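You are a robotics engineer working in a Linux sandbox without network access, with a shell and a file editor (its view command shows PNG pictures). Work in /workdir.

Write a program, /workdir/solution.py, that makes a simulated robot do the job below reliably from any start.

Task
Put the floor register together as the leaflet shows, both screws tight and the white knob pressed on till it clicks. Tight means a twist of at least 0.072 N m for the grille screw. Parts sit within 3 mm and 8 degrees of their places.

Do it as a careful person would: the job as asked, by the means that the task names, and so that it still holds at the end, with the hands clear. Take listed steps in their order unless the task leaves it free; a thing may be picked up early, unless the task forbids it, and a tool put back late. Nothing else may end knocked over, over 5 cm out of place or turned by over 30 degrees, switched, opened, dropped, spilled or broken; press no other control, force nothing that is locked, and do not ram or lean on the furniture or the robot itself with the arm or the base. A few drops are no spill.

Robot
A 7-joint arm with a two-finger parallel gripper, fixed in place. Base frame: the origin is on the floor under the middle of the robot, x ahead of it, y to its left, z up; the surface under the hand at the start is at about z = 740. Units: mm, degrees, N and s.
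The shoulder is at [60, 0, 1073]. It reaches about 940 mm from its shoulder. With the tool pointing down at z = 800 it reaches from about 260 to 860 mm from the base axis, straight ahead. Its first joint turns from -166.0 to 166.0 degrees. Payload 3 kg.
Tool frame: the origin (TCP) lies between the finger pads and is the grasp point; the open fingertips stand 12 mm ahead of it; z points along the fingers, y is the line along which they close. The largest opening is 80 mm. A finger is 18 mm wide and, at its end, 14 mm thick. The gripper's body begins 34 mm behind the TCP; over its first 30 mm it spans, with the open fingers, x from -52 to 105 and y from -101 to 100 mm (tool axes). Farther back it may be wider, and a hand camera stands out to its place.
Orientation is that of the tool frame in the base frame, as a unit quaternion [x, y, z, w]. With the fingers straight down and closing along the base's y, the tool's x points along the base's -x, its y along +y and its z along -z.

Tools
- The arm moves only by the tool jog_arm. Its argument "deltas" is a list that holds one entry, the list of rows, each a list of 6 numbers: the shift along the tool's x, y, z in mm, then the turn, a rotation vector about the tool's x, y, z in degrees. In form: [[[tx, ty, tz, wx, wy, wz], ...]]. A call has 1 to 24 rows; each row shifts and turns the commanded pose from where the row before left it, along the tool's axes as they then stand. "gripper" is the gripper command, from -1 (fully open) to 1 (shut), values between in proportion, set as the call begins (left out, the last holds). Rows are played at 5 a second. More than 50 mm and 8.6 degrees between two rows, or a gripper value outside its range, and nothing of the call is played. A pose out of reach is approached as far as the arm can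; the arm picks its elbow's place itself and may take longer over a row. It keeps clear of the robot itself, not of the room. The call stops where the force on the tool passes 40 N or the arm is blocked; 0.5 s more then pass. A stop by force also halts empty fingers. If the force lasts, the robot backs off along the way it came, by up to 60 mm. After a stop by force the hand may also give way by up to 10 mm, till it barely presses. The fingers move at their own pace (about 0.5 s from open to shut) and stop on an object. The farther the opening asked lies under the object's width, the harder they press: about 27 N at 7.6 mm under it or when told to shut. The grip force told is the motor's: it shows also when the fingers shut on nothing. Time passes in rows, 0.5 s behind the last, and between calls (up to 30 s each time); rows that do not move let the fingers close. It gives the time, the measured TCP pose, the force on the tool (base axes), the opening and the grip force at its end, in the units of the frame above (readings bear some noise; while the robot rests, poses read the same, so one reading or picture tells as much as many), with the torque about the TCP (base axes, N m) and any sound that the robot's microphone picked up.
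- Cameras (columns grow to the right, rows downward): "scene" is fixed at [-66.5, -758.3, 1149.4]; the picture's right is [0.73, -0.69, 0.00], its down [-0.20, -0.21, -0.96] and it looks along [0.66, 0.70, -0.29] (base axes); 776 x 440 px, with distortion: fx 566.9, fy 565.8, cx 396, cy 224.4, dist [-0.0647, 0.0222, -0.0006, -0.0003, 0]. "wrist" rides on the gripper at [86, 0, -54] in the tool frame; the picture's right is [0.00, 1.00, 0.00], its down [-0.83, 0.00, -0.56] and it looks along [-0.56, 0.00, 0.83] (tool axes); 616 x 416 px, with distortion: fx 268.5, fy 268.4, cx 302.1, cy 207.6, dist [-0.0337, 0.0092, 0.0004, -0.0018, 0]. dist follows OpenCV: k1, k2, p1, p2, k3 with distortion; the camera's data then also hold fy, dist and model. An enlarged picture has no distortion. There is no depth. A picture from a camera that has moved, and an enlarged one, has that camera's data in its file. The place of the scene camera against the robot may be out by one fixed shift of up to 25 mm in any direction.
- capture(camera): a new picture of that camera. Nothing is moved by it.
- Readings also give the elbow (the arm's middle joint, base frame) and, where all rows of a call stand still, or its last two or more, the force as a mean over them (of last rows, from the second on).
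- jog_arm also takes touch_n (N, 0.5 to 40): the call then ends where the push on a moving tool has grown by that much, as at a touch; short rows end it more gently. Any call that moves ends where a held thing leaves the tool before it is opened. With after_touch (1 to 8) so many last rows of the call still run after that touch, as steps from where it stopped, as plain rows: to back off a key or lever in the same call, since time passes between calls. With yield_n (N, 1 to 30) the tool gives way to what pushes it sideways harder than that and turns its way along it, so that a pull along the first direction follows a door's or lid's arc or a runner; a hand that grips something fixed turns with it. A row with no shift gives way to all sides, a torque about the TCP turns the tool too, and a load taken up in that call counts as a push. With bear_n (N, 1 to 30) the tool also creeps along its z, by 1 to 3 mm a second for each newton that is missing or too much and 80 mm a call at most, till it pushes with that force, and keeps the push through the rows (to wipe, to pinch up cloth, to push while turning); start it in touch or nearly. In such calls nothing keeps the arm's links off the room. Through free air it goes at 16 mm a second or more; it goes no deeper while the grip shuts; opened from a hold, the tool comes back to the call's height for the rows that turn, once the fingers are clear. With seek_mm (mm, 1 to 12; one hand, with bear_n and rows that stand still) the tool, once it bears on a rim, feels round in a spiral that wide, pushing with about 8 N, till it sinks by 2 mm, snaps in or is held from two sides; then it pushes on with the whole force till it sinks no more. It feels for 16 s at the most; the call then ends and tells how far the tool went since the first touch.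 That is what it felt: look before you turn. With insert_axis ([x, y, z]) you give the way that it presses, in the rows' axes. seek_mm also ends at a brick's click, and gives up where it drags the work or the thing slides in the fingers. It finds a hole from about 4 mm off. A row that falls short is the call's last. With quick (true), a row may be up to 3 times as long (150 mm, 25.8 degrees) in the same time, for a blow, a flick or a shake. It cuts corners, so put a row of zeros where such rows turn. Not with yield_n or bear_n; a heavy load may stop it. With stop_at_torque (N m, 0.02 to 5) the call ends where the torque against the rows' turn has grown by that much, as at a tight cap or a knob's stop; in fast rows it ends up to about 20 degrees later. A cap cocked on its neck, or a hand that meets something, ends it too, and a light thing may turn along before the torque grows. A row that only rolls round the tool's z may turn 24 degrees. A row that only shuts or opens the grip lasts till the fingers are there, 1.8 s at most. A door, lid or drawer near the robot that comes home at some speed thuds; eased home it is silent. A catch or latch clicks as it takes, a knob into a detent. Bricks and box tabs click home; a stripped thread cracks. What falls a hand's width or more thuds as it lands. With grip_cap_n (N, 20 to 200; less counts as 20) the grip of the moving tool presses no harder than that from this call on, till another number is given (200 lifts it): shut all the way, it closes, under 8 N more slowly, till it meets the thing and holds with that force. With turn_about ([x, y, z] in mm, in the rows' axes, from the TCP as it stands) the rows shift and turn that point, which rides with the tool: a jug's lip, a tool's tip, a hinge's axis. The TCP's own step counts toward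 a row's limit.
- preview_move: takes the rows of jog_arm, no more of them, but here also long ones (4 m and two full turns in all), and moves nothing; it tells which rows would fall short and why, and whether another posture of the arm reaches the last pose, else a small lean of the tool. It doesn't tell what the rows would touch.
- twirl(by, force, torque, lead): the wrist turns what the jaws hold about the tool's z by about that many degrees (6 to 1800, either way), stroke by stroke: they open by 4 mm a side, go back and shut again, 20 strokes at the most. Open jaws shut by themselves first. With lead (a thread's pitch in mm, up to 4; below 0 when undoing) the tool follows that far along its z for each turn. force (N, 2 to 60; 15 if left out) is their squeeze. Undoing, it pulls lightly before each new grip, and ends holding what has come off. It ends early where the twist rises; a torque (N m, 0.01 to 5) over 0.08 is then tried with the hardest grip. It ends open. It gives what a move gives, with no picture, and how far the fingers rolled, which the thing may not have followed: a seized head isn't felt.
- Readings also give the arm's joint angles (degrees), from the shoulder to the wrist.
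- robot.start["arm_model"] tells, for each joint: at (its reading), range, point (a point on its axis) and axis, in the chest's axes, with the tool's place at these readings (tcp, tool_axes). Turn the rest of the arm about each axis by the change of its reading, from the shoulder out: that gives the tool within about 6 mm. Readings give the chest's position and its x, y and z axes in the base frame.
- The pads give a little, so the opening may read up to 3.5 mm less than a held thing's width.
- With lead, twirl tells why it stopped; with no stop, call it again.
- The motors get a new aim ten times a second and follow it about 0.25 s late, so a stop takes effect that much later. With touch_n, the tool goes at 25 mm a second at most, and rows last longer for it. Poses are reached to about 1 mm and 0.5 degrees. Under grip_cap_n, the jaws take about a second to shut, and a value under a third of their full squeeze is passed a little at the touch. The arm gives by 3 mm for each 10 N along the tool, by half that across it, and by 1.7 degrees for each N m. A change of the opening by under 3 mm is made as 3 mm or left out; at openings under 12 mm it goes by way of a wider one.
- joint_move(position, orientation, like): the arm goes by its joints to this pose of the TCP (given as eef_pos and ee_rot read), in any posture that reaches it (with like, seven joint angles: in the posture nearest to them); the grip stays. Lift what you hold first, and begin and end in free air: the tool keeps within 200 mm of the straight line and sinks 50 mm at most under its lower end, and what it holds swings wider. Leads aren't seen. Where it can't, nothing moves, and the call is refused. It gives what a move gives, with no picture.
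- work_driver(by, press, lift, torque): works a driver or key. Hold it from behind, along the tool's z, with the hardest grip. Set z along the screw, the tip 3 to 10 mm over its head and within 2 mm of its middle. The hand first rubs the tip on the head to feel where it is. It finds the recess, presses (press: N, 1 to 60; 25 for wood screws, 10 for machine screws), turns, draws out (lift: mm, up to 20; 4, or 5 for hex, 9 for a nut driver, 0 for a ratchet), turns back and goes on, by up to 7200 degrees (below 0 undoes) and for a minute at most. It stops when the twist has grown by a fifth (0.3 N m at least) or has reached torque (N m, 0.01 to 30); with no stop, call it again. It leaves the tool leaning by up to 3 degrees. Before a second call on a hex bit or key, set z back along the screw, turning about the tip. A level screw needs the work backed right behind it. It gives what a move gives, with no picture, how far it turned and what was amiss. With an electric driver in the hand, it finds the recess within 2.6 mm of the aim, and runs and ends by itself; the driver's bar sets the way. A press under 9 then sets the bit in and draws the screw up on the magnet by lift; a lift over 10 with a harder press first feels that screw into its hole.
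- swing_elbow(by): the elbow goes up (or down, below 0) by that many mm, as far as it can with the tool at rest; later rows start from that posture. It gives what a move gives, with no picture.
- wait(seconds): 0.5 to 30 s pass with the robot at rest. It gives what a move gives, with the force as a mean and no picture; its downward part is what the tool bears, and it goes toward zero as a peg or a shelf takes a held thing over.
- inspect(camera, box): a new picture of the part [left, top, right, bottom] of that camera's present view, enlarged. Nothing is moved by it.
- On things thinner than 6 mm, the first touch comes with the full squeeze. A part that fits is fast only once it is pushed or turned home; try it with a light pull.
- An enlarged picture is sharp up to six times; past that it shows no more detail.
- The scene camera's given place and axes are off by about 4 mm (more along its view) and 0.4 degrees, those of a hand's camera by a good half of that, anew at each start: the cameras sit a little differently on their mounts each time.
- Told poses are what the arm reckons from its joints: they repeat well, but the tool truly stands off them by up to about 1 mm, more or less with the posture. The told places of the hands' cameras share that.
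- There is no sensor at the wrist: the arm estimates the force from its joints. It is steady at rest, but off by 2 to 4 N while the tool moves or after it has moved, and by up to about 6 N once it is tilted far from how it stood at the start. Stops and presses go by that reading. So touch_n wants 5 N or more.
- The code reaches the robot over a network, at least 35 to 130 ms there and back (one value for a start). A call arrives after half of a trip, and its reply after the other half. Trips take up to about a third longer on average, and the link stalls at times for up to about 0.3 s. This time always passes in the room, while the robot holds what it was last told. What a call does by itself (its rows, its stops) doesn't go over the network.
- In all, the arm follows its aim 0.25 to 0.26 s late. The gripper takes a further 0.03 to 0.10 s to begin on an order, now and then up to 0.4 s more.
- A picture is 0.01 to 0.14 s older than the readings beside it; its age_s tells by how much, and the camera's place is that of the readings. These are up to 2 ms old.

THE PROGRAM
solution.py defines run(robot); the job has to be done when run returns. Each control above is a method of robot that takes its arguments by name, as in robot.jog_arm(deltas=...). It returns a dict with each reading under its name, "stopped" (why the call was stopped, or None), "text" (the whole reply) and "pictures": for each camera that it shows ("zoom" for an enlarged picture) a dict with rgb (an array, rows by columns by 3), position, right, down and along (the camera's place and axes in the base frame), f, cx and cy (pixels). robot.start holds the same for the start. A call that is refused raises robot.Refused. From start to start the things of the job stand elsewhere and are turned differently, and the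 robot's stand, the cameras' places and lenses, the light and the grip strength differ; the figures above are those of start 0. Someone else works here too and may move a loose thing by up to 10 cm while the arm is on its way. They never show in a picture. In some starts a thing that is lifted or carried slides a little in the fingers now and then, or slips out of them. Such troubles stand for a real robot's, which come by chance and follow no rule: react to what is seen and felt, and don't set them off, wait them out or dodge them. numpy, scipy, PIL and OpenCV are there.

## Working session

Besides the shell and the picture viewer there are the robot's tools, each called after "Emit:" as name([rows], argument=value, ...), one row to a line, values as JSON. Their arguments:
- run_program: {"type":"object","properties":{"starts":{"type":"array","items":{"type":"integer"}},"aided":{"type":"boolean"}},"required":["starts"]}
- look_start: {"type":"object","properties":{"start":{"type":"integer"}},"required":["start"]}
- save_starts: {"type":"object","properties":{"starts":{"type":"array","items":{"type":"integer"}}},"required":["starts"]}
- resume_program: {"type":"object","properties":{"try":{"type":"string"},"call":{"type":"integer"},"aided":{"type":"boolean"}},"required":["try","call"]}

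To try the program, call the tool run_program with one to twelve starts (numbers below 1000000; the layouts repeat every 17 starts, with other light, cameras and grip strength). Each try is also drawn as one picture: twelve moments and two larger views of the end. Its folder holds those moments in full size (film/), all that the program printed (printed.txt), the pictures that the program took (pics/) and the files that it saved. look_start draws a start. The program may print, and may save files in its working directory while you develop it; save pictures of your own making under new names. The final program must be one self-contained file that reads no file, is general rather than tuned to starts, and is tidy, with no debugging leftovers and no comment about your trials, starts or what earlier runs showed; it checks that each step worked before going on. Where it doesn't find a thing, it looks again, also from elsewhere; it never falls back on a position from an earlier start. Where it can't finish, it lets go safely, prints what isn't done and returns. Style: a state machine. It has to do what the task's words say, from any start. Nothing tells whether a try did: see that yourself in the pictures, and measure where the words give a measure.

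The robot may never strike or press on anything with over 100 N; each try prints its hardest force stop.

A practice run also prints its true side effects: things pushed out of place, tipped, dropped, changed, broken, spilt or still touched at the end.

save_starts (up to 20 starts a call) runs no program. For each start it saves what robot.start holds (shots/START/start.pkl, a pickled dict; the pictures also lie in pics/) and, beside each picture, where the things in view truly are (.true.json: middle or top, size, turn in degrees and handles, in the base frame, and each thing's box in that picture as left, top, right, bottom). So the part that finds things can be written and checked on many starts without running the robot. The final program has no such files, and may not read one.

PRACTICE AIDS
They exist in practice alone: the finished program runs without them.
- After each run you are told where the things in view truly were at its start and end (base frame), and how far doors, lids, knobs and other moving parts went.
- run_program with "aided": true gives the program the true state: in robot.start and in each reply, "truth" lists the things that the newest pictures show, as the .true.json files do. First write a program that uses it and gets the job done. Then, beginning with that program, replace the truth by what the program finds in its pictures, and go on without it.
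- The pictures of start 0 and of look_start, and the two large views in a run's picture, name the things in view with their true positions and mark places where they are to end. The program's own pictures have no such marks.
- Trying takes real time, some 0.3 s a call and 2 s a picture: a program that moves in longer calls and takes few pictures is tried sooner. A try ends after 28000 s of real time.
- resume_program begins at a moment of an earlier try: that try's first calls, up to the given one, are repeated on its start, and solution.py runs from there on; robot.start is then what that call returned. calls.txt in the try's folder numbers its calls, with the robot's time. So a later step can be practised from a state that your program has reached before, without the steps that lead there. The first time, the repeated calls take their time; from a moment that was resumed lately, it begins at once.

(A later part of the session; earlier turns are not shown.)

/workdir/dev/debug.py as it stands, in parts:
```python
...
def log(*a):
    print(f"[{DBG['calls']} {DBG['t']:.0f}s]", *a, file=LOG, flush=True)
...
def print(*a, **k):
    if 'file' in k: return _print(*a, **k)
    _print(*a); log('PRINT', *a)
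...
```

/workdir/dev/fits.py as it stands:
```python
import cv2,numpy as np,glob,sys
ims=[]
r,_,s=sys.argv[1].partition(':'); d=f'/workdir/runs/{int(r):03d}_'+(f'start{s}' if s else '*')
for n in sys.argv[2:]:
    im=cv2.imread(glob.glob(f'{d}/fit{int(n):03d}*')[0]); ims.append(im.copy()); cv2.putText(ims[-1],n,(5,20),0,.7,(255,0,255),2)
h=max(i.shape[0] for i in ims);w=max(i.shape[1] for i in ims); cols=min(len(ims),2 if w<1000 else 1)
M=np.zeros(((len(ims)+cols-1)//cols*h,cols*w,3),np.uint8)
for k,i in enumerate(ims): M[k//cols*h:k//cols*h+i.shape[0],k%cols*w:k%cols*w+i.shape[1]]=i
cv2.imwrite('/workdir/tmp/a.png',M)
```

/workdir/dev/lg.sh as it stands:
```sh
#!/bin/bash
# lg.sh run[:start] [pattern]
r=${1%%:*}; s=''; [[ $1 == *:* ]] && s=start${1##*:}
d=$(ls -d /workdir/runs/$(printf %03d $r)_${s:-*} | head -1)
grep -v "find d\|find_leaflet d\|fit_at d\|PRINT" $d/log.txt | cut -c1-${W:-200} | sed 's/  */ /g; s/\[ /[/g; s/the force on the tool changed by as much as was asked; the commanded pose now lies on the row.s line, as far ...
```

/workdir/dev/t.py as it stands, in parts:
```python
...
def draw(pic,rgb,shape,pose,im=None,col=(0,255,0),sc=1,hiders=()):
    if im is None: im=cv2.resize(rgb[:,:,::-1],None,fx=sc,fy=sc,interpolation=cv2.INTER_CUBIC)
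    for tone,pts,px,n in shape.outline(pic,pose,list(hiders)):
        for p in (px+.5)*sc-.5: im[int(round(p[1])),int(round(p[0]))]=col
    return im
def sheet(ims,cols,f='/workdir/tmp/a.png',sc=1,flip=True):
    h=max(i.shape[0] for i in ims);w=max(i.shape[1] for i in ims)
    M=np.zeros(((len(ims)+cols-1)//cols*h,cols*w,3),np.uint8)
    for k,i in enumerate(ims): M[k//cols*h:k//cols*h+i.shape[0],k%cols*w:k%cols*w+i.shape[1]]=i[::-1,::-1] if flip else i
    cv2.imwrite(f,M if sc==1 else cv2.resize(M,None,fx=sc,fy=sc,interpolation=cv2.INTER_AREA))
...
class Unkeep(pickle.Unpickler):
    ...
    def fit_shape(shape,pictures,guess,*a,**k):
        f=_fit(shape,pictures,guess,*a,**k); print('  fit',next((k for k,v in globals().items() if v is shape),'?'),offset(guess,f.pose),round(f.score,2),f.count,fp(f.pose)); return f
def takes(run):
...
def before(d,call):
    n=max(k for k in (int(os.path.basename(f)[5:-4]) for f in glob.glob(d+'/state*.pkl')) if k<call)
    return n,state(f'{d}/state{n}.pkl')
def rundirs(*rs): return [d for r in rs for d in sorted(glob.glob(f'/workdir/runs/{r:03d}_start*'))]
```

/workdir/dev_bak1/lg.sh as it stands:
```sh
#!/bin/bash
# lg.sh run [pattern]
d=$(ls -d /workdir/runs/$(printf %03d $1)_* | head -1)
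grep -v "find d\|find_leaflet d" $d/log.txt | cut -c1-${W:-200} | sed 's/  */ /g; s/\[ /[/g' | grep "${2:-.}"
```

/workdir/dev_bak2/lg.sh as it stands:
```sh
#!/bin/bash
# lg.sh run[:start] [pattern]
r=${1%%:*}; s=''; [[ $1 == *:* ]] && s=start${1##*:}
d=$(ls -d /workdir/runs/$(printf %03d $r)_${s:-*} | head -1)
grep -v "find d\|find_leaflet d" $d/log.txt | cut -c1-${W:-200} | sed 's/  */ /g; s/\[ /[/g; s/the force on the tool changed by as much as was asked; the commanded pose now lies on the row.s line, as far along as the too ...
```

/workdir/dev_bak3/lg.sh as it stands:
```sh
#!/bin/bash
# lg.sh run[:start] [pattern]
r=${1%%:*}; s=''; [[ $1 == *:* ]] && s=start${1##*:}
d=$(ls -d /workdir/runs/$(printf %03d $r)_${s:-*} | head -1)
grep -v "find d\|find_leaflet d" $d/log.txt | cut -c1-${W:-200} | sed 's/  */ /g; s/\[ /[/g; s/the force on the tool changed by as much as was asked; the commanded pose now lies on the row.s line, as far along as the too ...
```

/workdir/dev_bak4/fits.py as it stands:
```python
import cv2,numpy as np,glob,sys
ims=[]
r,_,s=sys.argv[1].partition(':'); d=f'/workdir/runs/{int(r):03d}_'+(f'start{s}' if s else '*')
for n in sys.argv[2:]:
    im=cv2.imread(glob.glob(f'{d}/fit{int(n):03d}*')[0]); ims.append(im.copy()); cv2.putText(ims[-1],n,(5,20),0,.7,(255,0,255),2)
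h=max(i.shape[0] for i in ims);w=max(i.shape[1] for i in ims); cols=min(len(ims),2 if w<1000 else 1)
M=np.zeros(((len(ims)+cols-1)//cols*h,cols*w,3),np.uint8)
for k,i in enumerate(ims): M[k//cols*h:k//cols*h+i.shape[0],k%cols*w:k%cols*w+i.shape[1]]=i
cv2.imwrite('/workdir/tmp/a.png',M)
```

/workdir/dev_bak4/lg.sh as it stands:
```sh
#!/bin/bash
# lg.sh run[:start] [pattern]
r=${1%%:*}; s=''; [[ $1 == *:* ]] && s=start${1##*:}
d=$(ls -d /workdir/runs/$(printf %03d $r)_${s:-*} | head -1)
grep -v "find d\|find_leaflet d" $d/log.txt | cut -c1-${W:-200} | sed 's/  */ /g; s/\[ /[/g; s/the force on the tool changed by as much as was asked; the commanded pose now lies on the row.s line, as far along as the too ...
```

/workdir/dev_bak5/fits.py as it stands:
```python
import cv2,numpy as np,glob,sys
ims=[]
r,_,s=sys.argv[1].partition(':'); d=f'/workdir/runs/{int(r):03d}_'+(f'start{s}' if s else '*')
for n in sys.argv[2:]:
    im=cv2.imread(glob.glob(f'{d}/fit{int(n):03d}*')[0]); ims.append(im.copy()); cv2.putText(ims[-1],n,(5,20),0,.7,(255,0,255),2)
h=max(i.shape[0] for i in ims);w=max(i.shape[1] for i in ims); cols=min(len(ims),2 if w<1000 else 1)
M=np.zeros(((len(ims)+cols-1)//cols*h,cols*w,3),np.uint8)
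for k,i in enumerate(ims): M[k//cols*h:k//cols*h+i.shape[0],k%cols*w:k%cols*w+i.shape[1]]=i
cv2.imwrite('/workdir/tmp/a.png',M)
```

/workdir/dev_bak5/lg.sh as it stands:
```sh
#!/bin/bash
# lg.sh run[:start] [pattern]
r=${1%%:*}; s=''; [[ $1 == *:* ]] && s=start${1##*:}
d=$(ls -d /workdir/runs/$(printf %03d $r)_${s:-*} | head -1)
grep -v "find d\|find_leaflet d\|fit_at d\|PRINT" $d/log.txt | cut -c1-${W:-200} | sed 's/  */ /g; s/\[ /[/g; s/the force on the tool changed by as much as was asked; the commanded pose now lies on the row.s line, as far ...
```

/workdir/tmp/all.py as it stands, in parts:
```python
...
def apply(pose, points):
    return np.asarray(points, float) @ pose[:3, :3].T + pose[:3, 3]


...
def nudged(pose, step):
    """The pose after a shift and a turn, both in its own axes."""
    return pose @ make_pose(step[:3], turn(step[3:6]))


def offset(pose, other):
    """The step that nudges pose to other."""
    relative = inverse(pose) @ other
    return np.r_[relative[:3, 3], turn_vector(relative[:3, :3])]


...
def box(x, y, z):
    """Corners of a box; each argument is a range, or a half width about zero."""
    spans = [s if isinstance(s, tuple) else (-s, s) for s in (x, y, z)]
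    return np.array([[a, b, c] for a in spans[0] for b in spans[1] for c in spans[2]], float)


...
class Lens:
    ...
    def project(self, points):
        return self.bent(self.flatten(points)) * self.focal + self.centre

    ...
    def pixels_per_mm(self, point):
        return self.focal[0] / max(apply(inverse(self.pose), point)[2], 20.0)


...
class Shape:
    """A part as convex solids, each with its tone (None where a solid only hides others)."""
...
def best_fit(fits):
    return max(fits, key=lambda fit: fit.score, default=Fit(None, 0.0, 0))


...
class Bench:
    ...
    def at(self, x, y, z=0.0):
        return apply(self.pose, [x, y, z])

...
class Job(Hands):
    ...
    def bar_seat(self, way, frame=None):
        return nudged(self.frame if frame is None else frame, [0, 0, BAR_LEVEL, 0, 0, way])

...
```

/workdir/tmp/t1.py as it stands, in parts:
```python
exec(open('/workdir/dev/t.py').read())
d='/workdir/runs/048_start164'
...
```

```bash
cd /workdir; W=190 dev/lg.sh 48:161 | grep -n -A70 "take_knob" | head -110; python3 dev/fits.py 48:161 141 143 153
```

```text
313:[511 1288s] STEP take_knob
314:[511 1288s] TROUBLE take_knob the knob does not stand handy
315-[513 1292s] STEP find_stray
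316-[525 1312s] fit#136 KNOB_BODY locate_knob[0.33, 0.31, 0.29, 0.29, 0.28] d [0. 0. -9. 0. 0. 0.] score 0.33 n 0 at [596.74 -138.41 803.93] 140.0
317-[534 1327s] fit#137 KNOB_BODY locate_knob[0.89, 0.84, 0.52, 0.5, 0.48] d [0. 0. -9. 0. 0. 0.] score 0.89 n 0 at [648.8 -173.96 738.71] 0.0
318-[534 1327s] SEARCH knob [173.42 102.83 0. ] -> (array([174.93, 105.46, -1.29]), 'x', array([-0., 1., 0.]), 'z', array([0., 0., 1.])) []
319-[534 1327s] STEP take_stray
320-[537 1337s] feel [-0. -0. -36.] False h 32.0 aim [-0.79 0.24 -0.8 ] F [-1.0, -0.4, -0.2]
321-[541 1342s] settle 4 miss [-0.08 0.54 0.51 0.01 -0.25 -0.11] aim [-0.5 0.37 -0.16] j [-10. 44. -6. 98. 0. 52. -15.]
322-[542 1344s] feel [-0. -0. -14.] False h 18.8 aim [-1.3 -0.13 -0.67] F [-0.6, -0.8, -0.8]
323-[543 1346s] grip 0 -> 18.9 42.2
324-[544 1348s] STEP lay_stray
325-[546 1355s] feel [-0. -0. -17.] False h 26.4 aim [0.01 -1.08 -0.46] F [-1.5, -0.7, -0.2]
326-[547 1357s] jog_arm {'touch_n': 6} -> stopped in row 8: touch
327-[547 1357s] feel [-0. -0. -16.] True h 18.9 aim [0. 0. 0.] F [-0.8, 1.6, 4.2]
328-[548 1359s] grip 30.9 -> 30.8 0.0
329-[550 1362s] STEP find_stray
330-[563 1384s] fit#138 KNOB_BODY locate_knob[0.94, 0.93, 0.52, 0.52, 0.52] d [0. 0. -9. 0. 0. 0.] score 0.94 n 0 at [416.63 -217.77 738.84] 0.0
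331-[563 1384s] SEARCH knob [219.88 -125.96 0.3 ] -> (array([219.06, -126.66, -1.16]), 'x', array([-0., 1., 0.]), 'z', array([0., 0., 1.])) []
332:[563 1384s] STEP take_knob
333-[566 1392s] fit#139 KNOB refit d [-1.24 -0.46 0. 0. 0. 0. ] score 0.93 n 118 at [415.39 -218.23 740. ] 0.0
334-[568 1397s] feel [-0. -0. -62.] False h 18.5 aim [-0.1 0.16 -0.5 ] F [0.0, -1.1, -0.2]
335-[569 1398s] settle 1 miss [-0.3 0.16 -0.4 -0.11 -0.12 -0.34] aim [-0.3 0.16 -0.4 ] j [-24. 23. -5. 150. 13. 8. -43.]
336-[570 1399s] grip 0 -> 18.9 42.6
337-[571 1401s] STEP set_knob_on
338-[575 1408s] fit#140 ? check_hold[0.96, 0.96, 0.09, 0.04] d [-0.09 -0.1 0.51 0. 0.18 0. ] score 0.96 n 70 at [543.95 1.08 832.01] 89.7
339-[575 1408s] held knob [-0.24 -0.1 15.09] x [-57.3 0. 0.18] y [0. 57.3 -0. ]
340-[575 1408s] fit#141 STEM set_knob_on d [-1.58 2.3 0. 0. 0. 0. ] score 0.55 n 51 at [545.89 2.7 759. ] -90.1
341-[578 1412s] settle 3 miss [0.29 0.22 0.31 -0.16 -0.02 -0.25] aim [-0.33 0.46 -0.36] j [-8. 16. 8. 140. -5. 24. -86.]
342-[579 1415s] jog_arm {'touch_n': 8} -> stopped in row 10: the force on the tool changed by as much as was asked; the commanded pose now lies on the row's line, as far along as the tool go
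343-[579 1415s] feel [-0. -0. -15.] True h 88.0 aim [0. 0. 0.] F [-1.2, 0.4, -0.7]
344-[579 1415s] knob [1.13 0.16 0.92]
345-[582 1418s] fit#142 ? check_hold[1.0, 1.0, 0.1, 0.1] d [0.95 -0.02 0.07 -0. 0.46 -0. ] score 1.00 n 69 at [545.4 3.95 831.47] 89.7
346-[582 1418s] held knob [-1.18 -0.12 15.93] x [-57.3 0. 0.65] y [-0. 57.3 -0. ]
347-[582 1418s] fit#143 STEM set_knob_on d [-0.9 1.58 0. 0. 0. 0. ] score 0.33 n 63 at [545.16 2.01 759. ] -90.1
348-[584 1421s] settle 2 miss [-0.33 -0.16 -0.02 -0. 0. -0.25] aim [-0.17 -1.23 0.06] j [-9. 16. 8. 140. -4. 24. -87.]
349-[585 1423s] jog_arm {'touch_n': 8} -> stopped in row 10: the force on the tool changed by as much as was asked; the commanded pose now lies on the row's line, as far along as the tool go
350-[585 1423s] feel [-0. -0. -15.] True h 87.4 aim [0. 0. 0.] F [-1.4, 0.9, 2.0]
351-[585 1423s] knob [0.74 -0.83 -0.52]
352-[588 1426s] fit#144 ? check_hold[1.0, 1.0, 1.0, 0.07] d [-0.55 -0.11 -0. 0. 0.13 -0. ] score 1.00 n 69 at [545.14 3.06 832.2 ] 90.0
353-[588 1426s] held knob [-0.64 -0.23 15.41] x [-57.29 0. 0.78] y [-0. 57.3 -0. ]
354-[588 1426s] fit#145 STEM set_knob_on d [-0.43 1.59 0. 0. 0. 0. ] score 0.30 n 63 at [545.18 1.55 759. ] -90.1
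355-[593 1432s] settle 5 miss [-0.44 0.05 0.2 0. -0.13 0.16] aim [0.49 -0.36 0.19] j [-9. 16. 8. 140. -4. 24. -88.]
356-[594 1435s] jog_arm {'touch_n': 8} -> stopped in row 10: the force on the tool changed by as much as was asked; the commanded pose now lies on the row's line, as far along as the tool go
357-[594 1435s] feel [-0. -0. -15.] True h 87.1 aim [0. 0. 0.] F [-2.7, 0.5, -0.7]
358-[594 1435s] knob [0.75 -0.08 -0.3 ]
359-[597 1438s] fit#146 ? check_hold[0.97, 0.96, 0.96, 0.07] d [2.03 0.18 0.13 -0. 0.79 0. ] score 0.97 n 69 at [544.85 4.75 829.23] 90.1
360-[597 1438s] held knob [-2.65 -0.05 17.51] x [-57.28 0. 1.57] y [-0. 57.3 0. ]
361-[597 1438s] fit#147 STEM set_knob_on d [0.85 1.33 0. 0. 0. 0. ] score 0.33 n 63 at [544.91 0.26 759. ] -90.1
362-[599 1441s] settle 2 miss [-0.37 -0.03 -0.12 0.24 0.13 -0.25] aim [-0.63 -1.05 0.07] j [-10. 16. 9. 140. -2. 25. -89.]
363-[600 1444s] jog_arm {'touch_n': 8} -> stopped in row 12: the force on the tool changed by as much as was asked; the commanded pose now lies on the row's line, as far along as the tool go
364-[600 1444s] feel [-0. -0. -15.] True h 88.1 aim [0. 0. 0.] F [-1.8, 0.5, -0.9]
365-[600 1444s] knob [0.51 0.38 -1.32]
366-[603 1447s] fit#148 ? check_hold[0.99, 0.97, 0.97, 0.12] d [1.37 -0.18 0.1 -0. 0.77 0. ] score 0.99 n 69 at [545.39 3.94 828.8 ] 89.7
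367-[603 1447s] held knob [-3.99 -0.24 18.62] x [-57.25 0. 2.34] y [0. 57.3 0. ]
368-[603 1447s] fit#149 STEM set_knob_on d [1.87 1.71 0. 0. 0. 0. ] score 0.38 n 64 at [545.29 -0.76 759. ] -90.1
369-[608 1453s] settle 5 miss [-0.07 0.67 -0.54 -0. -0.23 -0.25] aim [-0.17 -0.46 -0.3 ] j [-11. 16. 10. 140. -1. 25. -91.]
370-[609 1456s] jog_arm {'touch_n': 8} -> stopped in row 13: the force on the tool changed by as much as was asked; the commanded pose now lies on the row's line, as far along as the tool go
371-[609 1456s] feel [-0. -0. -15.] True h 87.5 aim [0. 0. 0.] F [-1.8, 1.6, -0.2]
372-[609 1456s] knob [1.02 0.65 -2.94]
373-[612 1459s] fit#150 ? check_hold[1.0, 0.97, 0.94, 0.2] d [-3.64 0.12 -0.11 0. -0.39 -0. ] score 1.00 n 71 at [545.1 -1.22 832.09] 89.7
374-[612 1459s] held knob [-0.47 -0.1 15.64] x [-57.27 -0. 1.95] y [0. 57.3 0. ]
375-[612 1459s] fit#151 STEM set_knob_on d [2.16 1.77 0. 0. 0. 0. ] score 0.33 n 64 at [545.36 -1.05 759. ] -90.1
376-[614 1462s] settle 2 miss [0.11 0.11 0.19 0.08 -0.25 -0.25] aim [-0.31 -0.68 -0.11] j [-10. 16. 10. 140. -2. 25. -88.]
377-[615 1464s] jog_arm {'touch_n': 8} -> stopped in row 9: touch
378-[615 1464s] feel [-0. -0. -15.] True h 87.9 aim [0. 0. 0.] F [-1.0, -0.1, 1.4]
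379-[615 1464s] knob [0.29 0.33 0.28]
380-[615 1464s] TROUBLE set_knob_on the knob does not go onto the stem
381-[617 1468s] STEP set_knob_on
382-[621 1472s] fit#152 ? check_hold[0.97, 0.97, 0.96, 0.09] d [0.09 0.12 0.41 -0. 0.24 -0. ] score 0.97 n 70 at [543.35 0.72 832.51] 90.2
383-[621 1472s] held knob [-0.56 0.03 15.52] x [-57.26 -0. 2.19] y [-0. 57.3 0. ]
384-[621 1472s] fit#153 STEM set_knob_on d [1.21 1.59 0. 0. 0. 0. ] score 0.41 n 64 at [545.18 -0.09 759. ] -90.1
385-[622 1473s] settle 1 miss [0.16 -0.4 0.31 0.09 -0.01 0.24] aim [0.16 -0.4 0.31] j [-11. 16. 10. 140. -1. 24. -91.]
386-[623 1477s] feel [-0. -0. -15.] False h 79.2 aim [-0.09 0.4 1.72] F [-3.3, 0.2, 6.1]
387-[623 1477s] knob [0.44 -0.18 -8.29]
388-[624 1479s] grip 36 -> 36.0 0.0
389-[626 1482s] STEP press_knob
390-[631 1489s] settle 4 miss [-0.37 0.23 0. 0.24 -0.08 -0.25] aim [0.31 0.32 0.21] j [-10. 14. 9. 140. -5. 26. -86.]
391-[632 1493s] jog_arm {'touch_n': 28} -> stopped in row 21: the force on the tool changed by as much as was asked; the commanded pose now lies on the row's line, as far along as the tool g
392-[632 1493s] feel [-0. -0. -28.] True h 93.2 aim [0. 0. 0.] F [-1.0, -0.5, 2.3]
393-[633 1495s] STEP finish
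```

View /workdir/tmp/a.png

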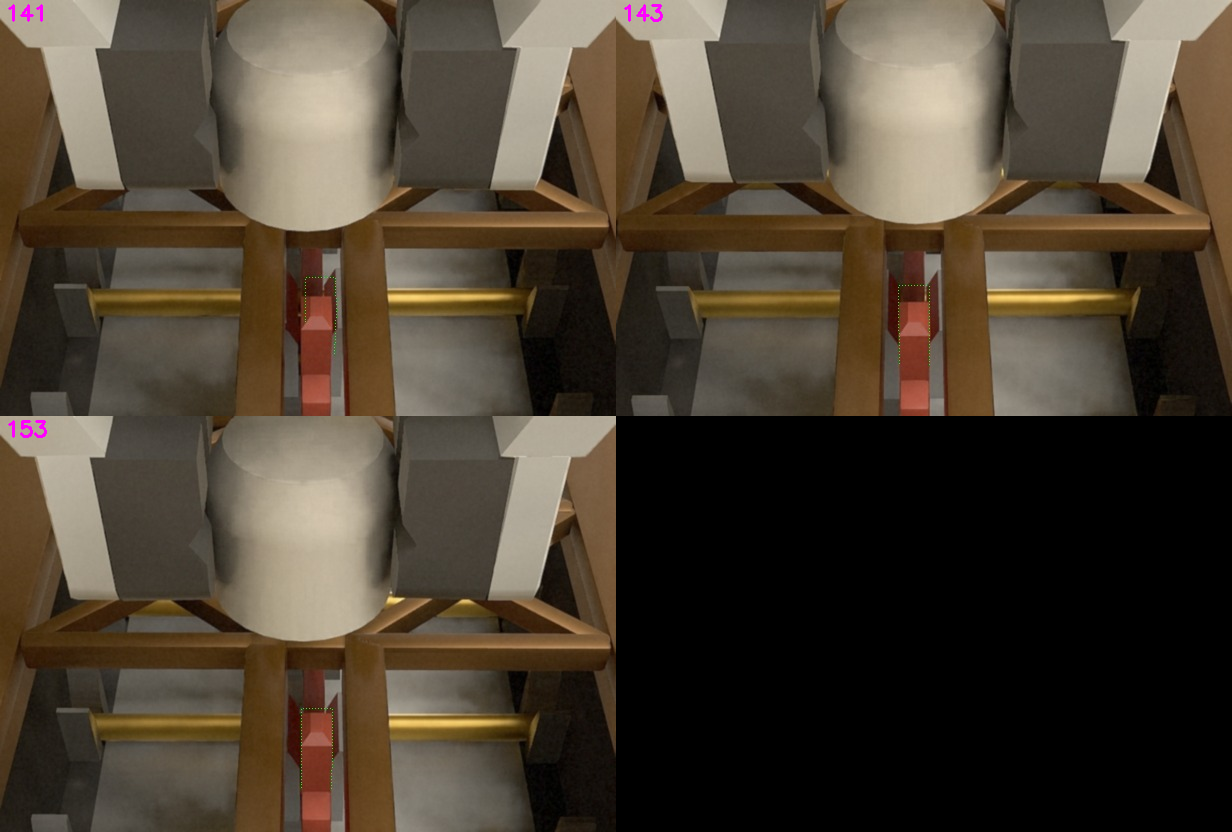

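```bash
cd /workdir; for d in runs/046_* runs/048_*; do echo $d $(grep -E "STEM set_knob_on|\] knob " $d/log.txt | sed -E 's/.*STEM set_knob_on d \[ *([-0-9.]+) +([-0-9.]+).*score ([0-9.]+).*/S(\1,\2;\3)/; s/.*\] knob (.*)/K\1/' | tr -s ' ' | head -4); done
```

```text
runs/046_start148
runs/046_start149 S(-0.82,0.71;0.75) K[ 0.73 -0.35 -0.46] S(2.09,0.91;0.57) K[ 0.71 -0.38 -7.69]
runs/046_start150
runs/046_start151 S(1.12,-0.38;0.46) K[ 0.28 0.11 -8.25]
runs/046_start152
runs/046_start153 S(-1.85,0.66;0.64) K[ 0.08 -0.35 -0.45] S(1.31,0.91;0.82) K[ 0.36 0.46 -2.65]
runs/046_start154 S(1.11,1.22;0.59) K[ 0.34 0.17 -8.06]
runs/046_start155 S(0.92,-0.34;0.52) K[ 0.55 0.22 -8.67]
runs/046_start156 S(1.15,-0.11;0.65) K[ 0.5 -0.25 -8.27]
runs/046_start157
runs/046_start159 S(-1.23,0.86;0.80) K[ 0.66 -0.48 -1.17] S(0.24,0.8;0.53) K[ 0.55 -0.34 -6.61]
runs/046_start160 S(1.24,-0.04;0.49) K[ 0.51 0.7 -8.29]
runs/048_start161 S(-1.58,2.3;0.55) K[1.13 0.16 0.92] S(-0.9,1.58;0.33) K[ 0.74 -0.83 -0.52]
runs/048_start162
runs/048_start163
runs/048_start164
runs/048_start165
runs/048_start166
runs/048_start167 S(0.42,0.97;0.52) K[ 0.38 0.22 -8.22]
runs/048_start168 S(0.65,-0.02;0.56) K[ 0.66 -0.32 -7.99]
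runs/048_start169 S(1.33,1.18;0.90) K[ 0.79 0.35 -7.85]
runs/048_start170 S(1.06,0.5;0.63) K[ 0.23 0.28 -8.92]
runs/048_start171 S(0.62,0.02;0.84) K[ 0.68 -0.37 -7.95]
runs/048_start172
```

```bash
cd /workdir; cat > tmp/k.py <<'E'
exec(open('/workdir/dev/t.py').read())
ims=[]
for d in rundirs(46,48):
    T=[p for p in takes(d) if p.step=='set_knob_on']
    if not T: continue
    p=T[0]; n,job=before(d,p.call)
    c=p.project(apply(job.bar_seat(0),[0,0,50])).astype(int)
    im=np.pad(p.rgb[:,:,::-1],((80,80),(80,80),(0,0)))[c[1]+80-60:c[1]+80+60,c[0]+80-45:c[0]+80+45]
    im=cv2.resize(im,None,fx=2,fy=2,interpolation=cv2.INTER_CUBIC)[::-1,::-1].copy()
    cv2.putText(im,d[-3:],(2,14),0,.5,(0,255,0)); ims.append(im)
sheet(ims,8,flip=False)
E
python3 tmp/k.py
```

```text
(no output)
```

View /workdir/tmp/a.png

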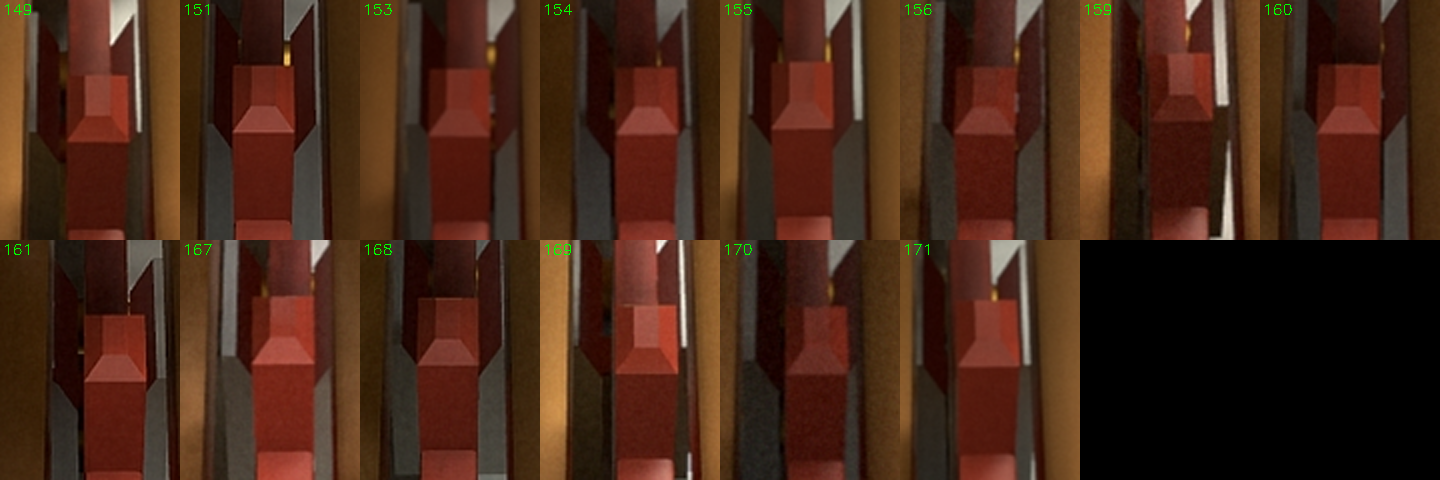

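```bash
cd /workdir; cat > tmp/k.py <<'E'
exec(open('/workdir/dev/t.py').read())
import re
ims=[]
def scarlet(p):
    rgb=np.exp(p.logs); p.tones['scarlet']=(1.2*np.log(np.maximum(rgb[...,0]-1.3*rgb[...,1],0)+25)).astype(np.float32)
S=Shape(('scarlet',box(2.7,2,(51.5,51.6))))
for d in rundirs(46,48):
    T=[p for p in takes(d) if p.step=='set_knob_on']
    if not T: continue
    out=[]
    for p in T:
        n,job=before(d,p.call); scarlet(p); seat=job.bar_seat(0)
        f=best_fit(fit_shape(S,[p],nudged(seat,[a,b,0,0,0,0]),(1.5,1,0,0,0,0),1.5,slack=.3) for a in (-3,-1.5,0,1.5,3) for b in (-1.2,0,1.2))
        out.append((offset(seat,f.pose)[:2].round(2).tolist(),round(f.score,2)))
        if p is T[0]:
            c=p.project(apply(seat,[0,0,50])).astype(int)
            im=draw(p,p.rgb,S,f.pose,im=cv2.resize(np.dstack([np.clip((p.tones['scarlet']-3.8)*120,0,255).astype(np.uint8)]*3),None,fx=2,fy=2),sc=2)
            im=np.pad(im,((160,160),(160,160),(0,0)))[2*c[1]+160-120:2*c[1]+160+120,2*c[0]+160-90:2*c[0]+160+90][::-1,::-1].copy()
            cv2.putText(im,d[-3:],(2,14),0,.5,(0,255,0)); ims.append(im)
    print(d[-3:],round(float(p.hand[:3,0]@seat[:3,0])),out[:4])
sheet(ims,8,flip=False)
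E
python3 tmp/k.py
```

```text
149 1 [([0.94, 0.92], 0.55), ([1.01, 1.46], 0.5)]
151 1 [([-0.53, -0.29], 0.78)]
153 1 [([-0.37, 0.32], 0.5), ([-0.19, 0.91], 0.76), ([-0.52, 0.71], 0.53)]
154 1 [([-0.56, 1.58], 0.53)]
155 1 [([-0.87, -0.23], 0.72)]
156 1 [([-0.42, -0.07], 0.53)]
159 1 [([-1.61, 0.96], 0.61), ([-1.74, 1.64], 0.39)]
160 1 [([-0.61, 0.06], 0.59)]
161 1 [([0.25, 1.71], 0.55), ([0.36, 2.75], 0.66), ([0.43, 1.7], 0.76), ([0.47, 1.39], 0.78)]
167 1 [([-1.32, 1.13], 0.72)]
168 1 [([-1.34, 0.02], 0.7)]
169 1 [([-0.33, 1.27], 0.98)]
170 1 [([-0.43, 0.57], 0.76)]
171 1 [([-1.1, 0.13], 0.55)]
```

View /workdir/tmp/a.png

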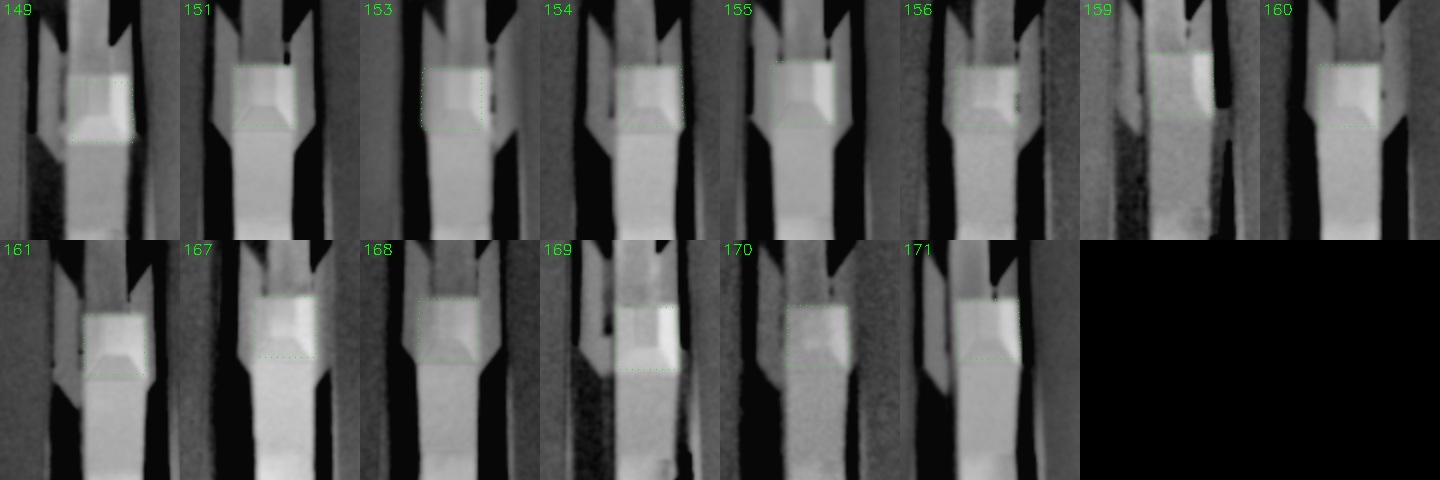

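```bash
cd /workdir; sed -i 's/1.2\*np.log(np.maximum(rgb\[...,0\]-1.3\*rgb\[...,1\],0)+25)/1.2*np.log(np.clip(3*(rgb[...,0]-rgb[...,1]),0,rgb[...,0])+10)/; s/box(2.7,2,(51.5,51.6))/box(2.9,2,(53,53.1))/; s/-3.8)\*120/-3.5)*75/' tmp/k.py; python3 tmp/k.py
```

```text
149 1 [([2.09, 0.53], 0.71), ([2.22, 0.9], 0.67)]
151 1 [([1.23, -0.35], 0.95)]
153 1 [([1.35, 0.87], 1.0), ([1.44, 1.08], 0.74), ([1.29, 0.74], 0.83)]
154 1 [([1.28, 1.15], 0.95)]
155 1 [([0.91, -0.33], 0.98)]
156 1 [([1.28, -0.05], 0.98)]
159 1 [([0.08, 0.78], 0.7), ([-0.01, 0.81], 0.74)]
160 1 [([1.07, 0.09], 0.98)]
161 1 [([2.06, 1.71], 0.98), ([2.16, 1.58], 1.0), ([2.23, 1.67], 0.98), ([2.27, 1.37], 1.0)]
167 1 [([0.42, 1.02], 0.98)]
168 1 [([0.29, -0.0], 1.0)]
169 1 [([1.14, 0.99], 0.72)]
170 1 [([1.4, 0.47], 1.0)]
171 1 [([0.81, 0.22], 0.71)]
```

View /workdir/tmp/a.png

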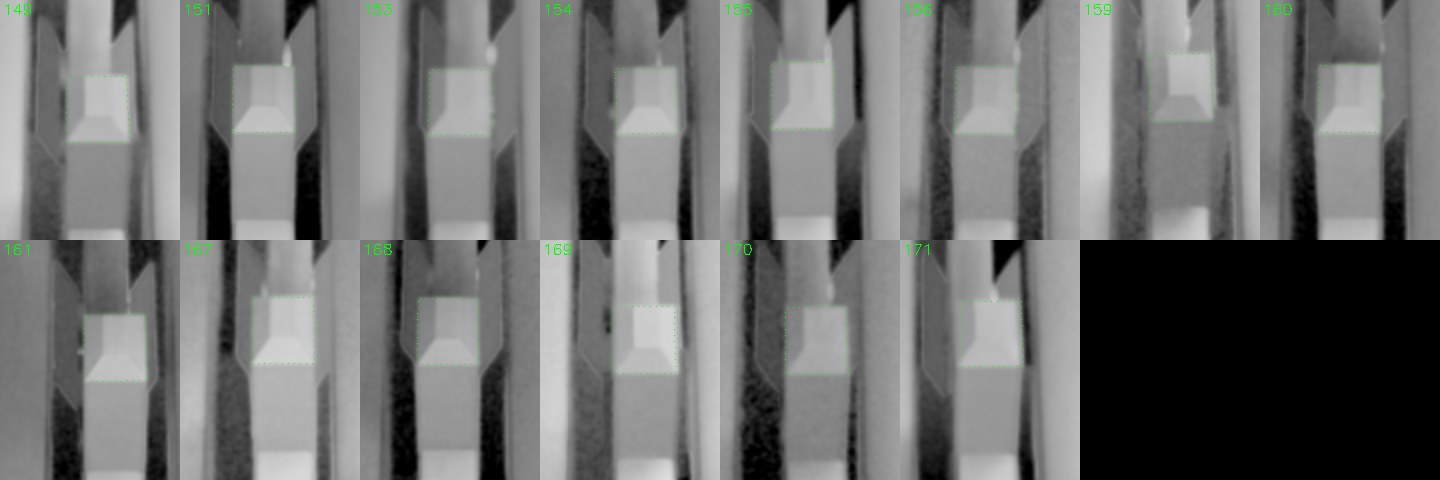

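```bash
cd /workdir; for s in 48:167 48:169 46:150; do echo == $s; W=170 dev/lg.sh $s | awk '/STEP clear_screws/{c++} c>=1 && /STEP take_grille/{exit} c>=1' | grep -v "jog_arm\|settle" | head -42; done
```

```text
== 48:167
[215 354s] STEP clear_screws
[226 370s] fit#70 SCREW locate_screw[0.99, 0.99, 0.98, 0.98] d [0.24 0.3 -1.58 -0. -23.33 -3.12] score 0.99 n 337 at [390.42 -86.48 755.66] -153.3
[226 370s] locate [140.25 -212.63 6. ] -> (array([135.67, -204.41, 15.66]), array([-0.83, -0.42, -0.37]))
[237 387s] fit#71 SCREW locate_screw[0.94, 0.94, 0.94, 0.94] d [0.09 0.73 0.44 0. 0.04 -5.64] score 0.94 n 310 at [641.38 -210.83 743.73] -35.7
[237 387s] locate [265.25 51.63 6. ] -> (array([259.47, 46.82, 3.73]), array([0.8 , -0.58, -0.16]))
[240 394s] feel [-0. -0. -31.] False h 38.0 aim [0.69 0.82 0.49] F [0.9, -1.9, -0.6]
[243 400s] feel [-0. -0. -16.5] True h 23.5 aim [0. 0. 0.] F [-0.4, -0.1, -1.6]
[244 401s] grip 0 -> 0.0 25.3
[245 402s] grip 17.8 -> 17.8 0.1
[245 402s] TROUBLE clear_screws the fingers missed the screw
[247 406s] STEP find_stray
[256 420s] fit#72 SCREW locate_screw[0.91, 0.91, 0.91, 0.91] d [0.54 -0.04 -2.95 -0. -35.53 2.53] score 0.91 n 315 at [358.11 -111.43 744.33] 77.4
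[256 420s] locate [152.31 -234.19 6. ] -> (array([160.68, -236.67, 4.33]), array([0.22, 0.96, -0.16]))
[256 420s] SEARCH screw [135.67 -204.41 15.66] -> (array([160.68, -236.67, 4.33]), 'x', array([-0.96, 0.21, -0.16]), 'z', array([-0.16, 0.06, 0.99])) []
[256 420s] STEP check_bar
[259 424s] fit#73 BAR_BACK check_bar d [-0.81 0.22 1.41 -0. 0.24 -0.07] score 0.79 n 207 at [595.35 49.56 760.41] -90.2
[259 424s] STEP clear_screws
== 48:169
[296 515s] STEP clear_screws
[307 532s] fit#173 SCREW locate_screw[0.96, 0.95, 0.85, 0.82] d [-0.08 0.6 2.94 -0. 5.02 -2.8 ] score 0.96 n 319 at [342.92 118.95 753.71] 87.1
[307 532s] locate [76.5 -205. 6. ] -> (array([80.52, -200.72, 13.71]), array([0.05, 0.97, -0.24]))
[313 545s] fit#174 SCREW locate_screw[0.98, 0.98, 0.98, 0.98] d [-0.1 0.42 0.59 -0. 0.37 -2.94] score 0.98 n 312 at [438. 26.64 743.58] -108.0
[313 545s] locate [178.63 -108.25 6. ] -> (array([172.44, -105.25, 3.58]), array([-0.3 , -0.94, -0.16]))
[316 551s] feel [-0. -0. -31.] False h 37.6 aim [0.02 0.2 -0.6 ] F [0.5, 1.9, 0.0]
[318 555s] feel [-0. -0. -16.5] True h 24.9 aim [0. 0. 0.] F [0.8, -0.4, 1.8]
[319 557s] grip 0 -> 0.0 28.6
[320 558s] grip 17.8 -> 17.9 0.1
[320 558s] TROUBLE clear_screws the fingers missed the screw
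[322 562s] STEP find_stray
[331 577s] fit#175 SCREW locate_screw[0.86, 0.84, 0.73, 0.57] d [1.76 -0.32 -0.6 0. -13.07 4.76] score 0.86 n 224 at [341.77 134.15 754.13] 22.3
[331 577s] locate [64.82 -197.24 17. ] -> (array([65.33, -201.93, 14.13]), array([0.6 , 0.25, -0.76]))
[331 577s] SEARCH screw [80.52 -200.72 13.71] -> (array([65.33, -201.93, 14.13]), 'x', array([-0.25, 0.6 , -0.76]), 'z', array([-0.19, 0.74, 0.64])) []
[331 577s] STEP check_bar
[334 582s] fit#176 BAR_BACK check_bar d [0.27 0.12 0.84 0. -0.1 0.05] score 0.81 n 206 at [544.09 198.37 759.84] -90.2
[334 582s] STEP clear_screws
[337 589s] feel [-0. -0. -31.] False h 37.7 aim [0.52 0.52 -0.39] F [1.5, 0.2, 0.9]
[339 593s] feel [-0. -0. -16.5] True h 25.2 aim [0. 0. 0.] F [1.2, -0.4, 0.2]
[340 594s] grip 0 -> 7.7 37.1
[343 602s] feel [-0. -0. -17.] False h 26.4 aim [-0.11 -0.45 -0.6 ] F [0.9, 0.8, 0.6]
[344 605s] feel [-0. -0. -16.] True h 14.8 aim [0. 0. 0.] F [0.9, -0.6, 0.9]
[345 606s] grip 19.8 -> 19.8 0.0
[347 609s] STEP find_stray
[356 624s] fit#177 SCREW locate_screw[0.94, 0.93, 0.92, 0.91] d [0.51 -0.15 2.34 0. 18.27 1.31] score 0.94 n 316 at [372.83 419.97 743.45] 1.3
[356 624s] locate [-219.64 -164.91 6. ] -> (array([-220.62, -172.05, 3.45]), array([0.99, 0.02, -0.16]))
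[356 624s] SEARCH screw [-219.93 -170.51 4.28] -> (array([-220.62, -172.05, 3.45]), 'x', array([-0.03, 0.99, -0.16]), 'z', array([-0. , 0.16, 0.99])) []
[356 624s] STEP check_bar
[359 631s] fit#178 BAR_BACK check_bar d [0.42 -0.06 1.14 0. -0.14 0. ] score 0.79 n 206 at [543.9 198.22 760.14] -90.2
[359 631s] STEP clear_screws
== 46:150
[251 447s] STEP clear_screws
[262 464s] fit#82 SCREW locate_screw[0.94, 0.93, 0.93, 0.93] d [0.1 0.35 0.01 0. -5.57 -3.14] score 0.94 n 333 at [390.53 -86.06 755.87] -153.4
[262 464s] locate [140.25 -212.63 6. ] -> (array([136.21, -204.82, 15.87]), array([-0.83, -0.42, -0.36]))
[273 482s] fit#83 SCREW locate_screw[0.98, 0.98, 0.98, 0.97] d [0.12 0.74 0.32 0. 0.39 -5.5 ] score 0.98 n 309 at [642.14 -209.79 744.18] -35.6
[273 482s] locate [265.25 51.63 6. ] -> (array([259.64, 46.93, 4.18]), array([0.8 , -0.57, -0.16]))
[276 489s] feel [-0. -0. -31.] False h 38.5 aim [0.63 -2.22 1. ] F [0.7, 0.9, 0.0]
[279 495s] feel [-0. -0. -16.5] True h 23.3 aim [0. 0. 0.] F [-1.1, 2.1, 1.5]
[280 496s] grip 0 -> 0.0 30.1
[281 498s] grip 17.9 -> 17.9 0.0
[281 498s] TROUBLE clear_screws the fingers missed the screw
[283 502s] STEP find_stray
[293 520s] fit#84 SCREW locate_screw[0.95, 0.94, 0.94, 0.93] d [0.2 0.86 -0.03 -0. -1.1 -8.27] score 0.95 n 322 at [376.36 -82.54 743.96] -128.3
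[293 520s] locate [139.04 -223.83 6. ] -> (array([132.71, -219. , 3.96]), array([-0.61, -0.78, -0.14]))
[293 520s] SEARCH screw [136.21 -204.82 15.87] -> (array([132.71, -219. , 3.96]), 'x', array([0.78, -0.61, -0.14]), 'z', array([0.12, -0.07, 0.99])) []
[293 520s] STEP check_bar
[296 527s] fit#85 BAR_BACK check_bar d [0.11 -0.07 0.06 -0. -0.46 0.07] score 0.82 n 207 at [595.44 49.8 759.06] -90.0
[296 527s] STEP clear_screws
```

```bash
cd /workdir; W=200 dev/lg.sh 48:163 "LOUVER|SEARCH|TROUBLE" | sed -n 1,30p; for r in 48:165 48:166 48:172 48:169 46:157 46:148; do W=200 dev/lg.sh $r "SEARCH louver" | head -3; done
```

```text
[47 84s] SEARCH louver [-225.32 125.59 24.5 ] -> (array([-225.55, 126.53, 1.9 ]), 'x', array([0.12, 0.99, -0.03]), 'z', array([-0. , 0.03, 1. ])) []
[95 169s] SEARCH louver [-277.94 -33.55 53.1 ] -> (array([-310.83, -40.61, 2.42]), 'x', array([1. , 0.02, 0.08]), 'z', array([-0.08, -0.01, 1. ])) []
[161 278s] SEARCH louver [-310.83 -40.61 0. ] -> (array([-310.85, -40.51, 2.13]), 'x', array([1. , 0.02, 0.07]), 'z', array([-0.07, -0.01, 1. ])) []
[184 320s] SEARCH louver [-310.85 -40.51 0. ] -> (array([-310.92, -40.44, 1.96]), 'x', array([1. , 0.02, 0.07]), 'z', array([-0.07, -0.01, 1. ])) []
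[136 228s] SEARCH louver [-259.82 11.62 0. ] -> (array([-232.92, -66.5 , -0.3 ]), 'x', array([1. , -0.06, 0.01]), 'z', array([-0.01, -0. , 1. ])) []
[202 339s] SEARCH louver [-435.1 66.96 0. ] -> (array([-437.31, 66.89, -0.24]), 'x', array([-0.13, -0.99, -0.01]), 'z', array([-0.01, -0.01, 1. ])) []
[244 422s] SEARCH louver [-330. 10.72 0.34] -> (array([-329.52, 10.66, -0.22]), 'x', array([-0.7 , -0.71, -0.02]), 'z', array([-0.01, -0.01, 1. ])) []
[144 245s] SEARCH louver [-463.98 -207.39 25.1 ] -> (array([-463.74, -209.78, 0.02]), 'x', array([-0.01, -1. , -0.01]), 'z', array([0. , -0.01, 1. ])) []
[643 1102s] SEARCH louver [-427.87 72.24 3.42] -> (array([-226.88, -48.94, 0.58]), 'x', array([0.97, -0.23, 0.02]), 'z', array([-0.02, -0.01, 1. ])) []
[734 1256s] SEARCH louver [-225.78 -46.87 0. ] -> (array([-12.86, 15.93, 49.67]), 'x', array([0.96, -0.16, 0.25]), 'z', array([-0.02, 0.81, 0.59])) []
[782 1351s] SEARCH louver [-12.86 15.93 49.67] -> (array([-22.21, -19.53, 95.64]), 'x', array([0.68, 0.05, 0.73]), 'z', array([-0.73, 0.03, 0.68])) []
```

```bash
cd /workdir; W=220 dev/lg.sh 48:163 | grep -v "settle\|feel" | sed -n 14,60p
```

```text
[38 72s] held louver [-0.72 -0.07 18.44] x [-57.3 -0.01 0.22] y [-0.01 57.3 0.22]
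[38 72s] fit#33 FRAME_RIM refit_frame d [-0. 0.18 -0.15 0. 0.05 -0.05] score 1.00 n 44 at [545.93 98.51 739.85] -90.2
[43 82s] grip 26 -> 26.4 0.1
[47 86s] fit#34 LOUVER louver_seated d [-0.53 0.3 0. 0. 0. -0.01] score 0.79 n 319 at [545.8 -26.96 752. ] -90.1
[47 86s] STEP take_louver
[51 94s] fit#35 LOUVER refit d [-2.03 -0.77 0. 0. 0. 0.71] score 0.93 n 303 at [481.66 446.89 740. ] -88.5
[56 102s] grip 0 -> 11.4 39.0
[57 104s] STEP seat_louver
[58 106s] jog_arm {} -> stopped in row 9: the held thing left the tool; the commanded pose is now the measured one [518.7 319.7 837.5] F [1. 2. 0.1] w 0.0 
[58 106s] TROUBLE seat_louver the arm stopped: stopped in row 9: the held thing left the tool; the commanded pose is now the measured one
[60 110s] STEP find_stray
[80 144s] SEARCH louver [-221.65 -27.29 79.5 ] -> (array([-187.04, -27.82, 18.94]), 'x', array([-0.96, -0.27, 0.1 ]), 'z', array([0.13, -0.12, 0.98])) []
[80 144s] STEP take_stray
[88 164s] grip 0 -> 0.0 30.1
[89 165s] grip 27.9 -> 27.9 0.0
[89 165s] TROUBLE take_stray the fingers missed the louver
[91 169s] STEP find_stray
[111 204s] SEARCH louver [-187.04 -27.82 18.94] -> (array([-186.99, -27.87, 18.67]), 'x', array([-0.96, -0.27, 0.11]), 'z', array([0.14, -0.12, 0.98])) []
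[111 204s] STEP take_stray
[119 224s] grip 0 -> 0.0 30.1
[120 225s] grip 27.6 -> 27.9 0.1
[120 225s] TROUBLE take_stray the fingers missed the louver
[122 229s] STEP find_stray
[142 264s] SEARCH louver [-186.99 -27.87 18.67] -> (array([-187.05, -27.88, 18.32]), 'x', array([-0.96, -0.27, 0.11]), 'z', array([0.15, -0.12, 0.98])) []
[142 264s] STEP take_stray
[151 285s] jog_arm {'touch_n': 6} -> stopped in row 10: touch [516.8 284. 774. ] F [1.5 
[152 286s] grip 0 -> 0.0 30.5
[153 288s] grip 20.7 -> 21.0 0.1
[153 288s] TROUBLE take_stray the fingers missed the louver
[155 292s] STEP find_stray
[173 317s] SEARCH louver [-187.05 -27.88 18.32] -> (array([-187.27, -26.12, 18.59]), 'x', array([-0.94, -0.32, 0.11]), 'z', array([0.14, -0.08, 0.99])) []
[173 317s] STEP take_stray
[180 336s] grip 0 -> 0.0 30.5
[181 337s] grip 27.6 -> 27.9 0.1
[181 337s] TROUBLE take_stray the fingers missed the louver
[183 341s] STEP find_stray
[201 366s] SEARCH louver [-187.27 -26.12 18.59] -> (array([-187.41, -25.94, 17.97]), 'x', array([-0.94, -0.32, 0.1 ]), 'z', array([0.13, -0.09, 0.99])) []
[201 366s] STEP take_stray
[210 388s] grip 0 -> 0.0 30.4
[211 389s] grip 27.6 -> 27.9 0.0
[211 389s] TROUBLE take_stray the fingers missed the louver
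[213 393s] STEP find_stray
[231 418s] SEARCH louver [-187.41 -25.94 17.97] -> (array([-187.45, -25.27, 17.29]), 'x', array([-0.95, -0.32, 0.02]), 'z', array([0.07, -0.14, 0.99])) []
[231 418s] STEP take_stray
[241 441s] grip 0 -> 0.0 30.4
[242 442s] grip 27.9 -> 27.9 0.1
[242 442s] TROUBLE take_stray the fingers missed the louver
```

```bash
cd /workdir; cat > tmp/k.py <<'E'
exec(open('/workdir/dev/t.py').read())
ims=[]
def crop(p,pt,r=65):
    c=p.project(pt).astype(int); h=int(r*p.pixels_per_mm(pt))
    im=np.pad(p.rgb[:,:,::-1],((400,400),(400,400),(0,0)))[c[1]+400-h:c[1]+400+h,c[0]+400-h:c[0]+400+h]
    return cv2.resize((255*(im/255)**.7).astype(np.uint8),(400,400),interpolation=cv2.INTER_CUBIC)
for s,call,b in ((163,80,(-187,-27.8,19)),(165,95,(-310.8,-40.6,2.4))):
    d=f'/workdir/runs/048_start{s}'; n,job=before(d,call)
    T=[p for p in takes(d) if n<p.call<=call][-3:]
    ims+=[crop(p,job.bench.at(*b)) for p in T]
sheet(ims,3)
E
python3 tmp/k.py
```

```text
(no output)
```

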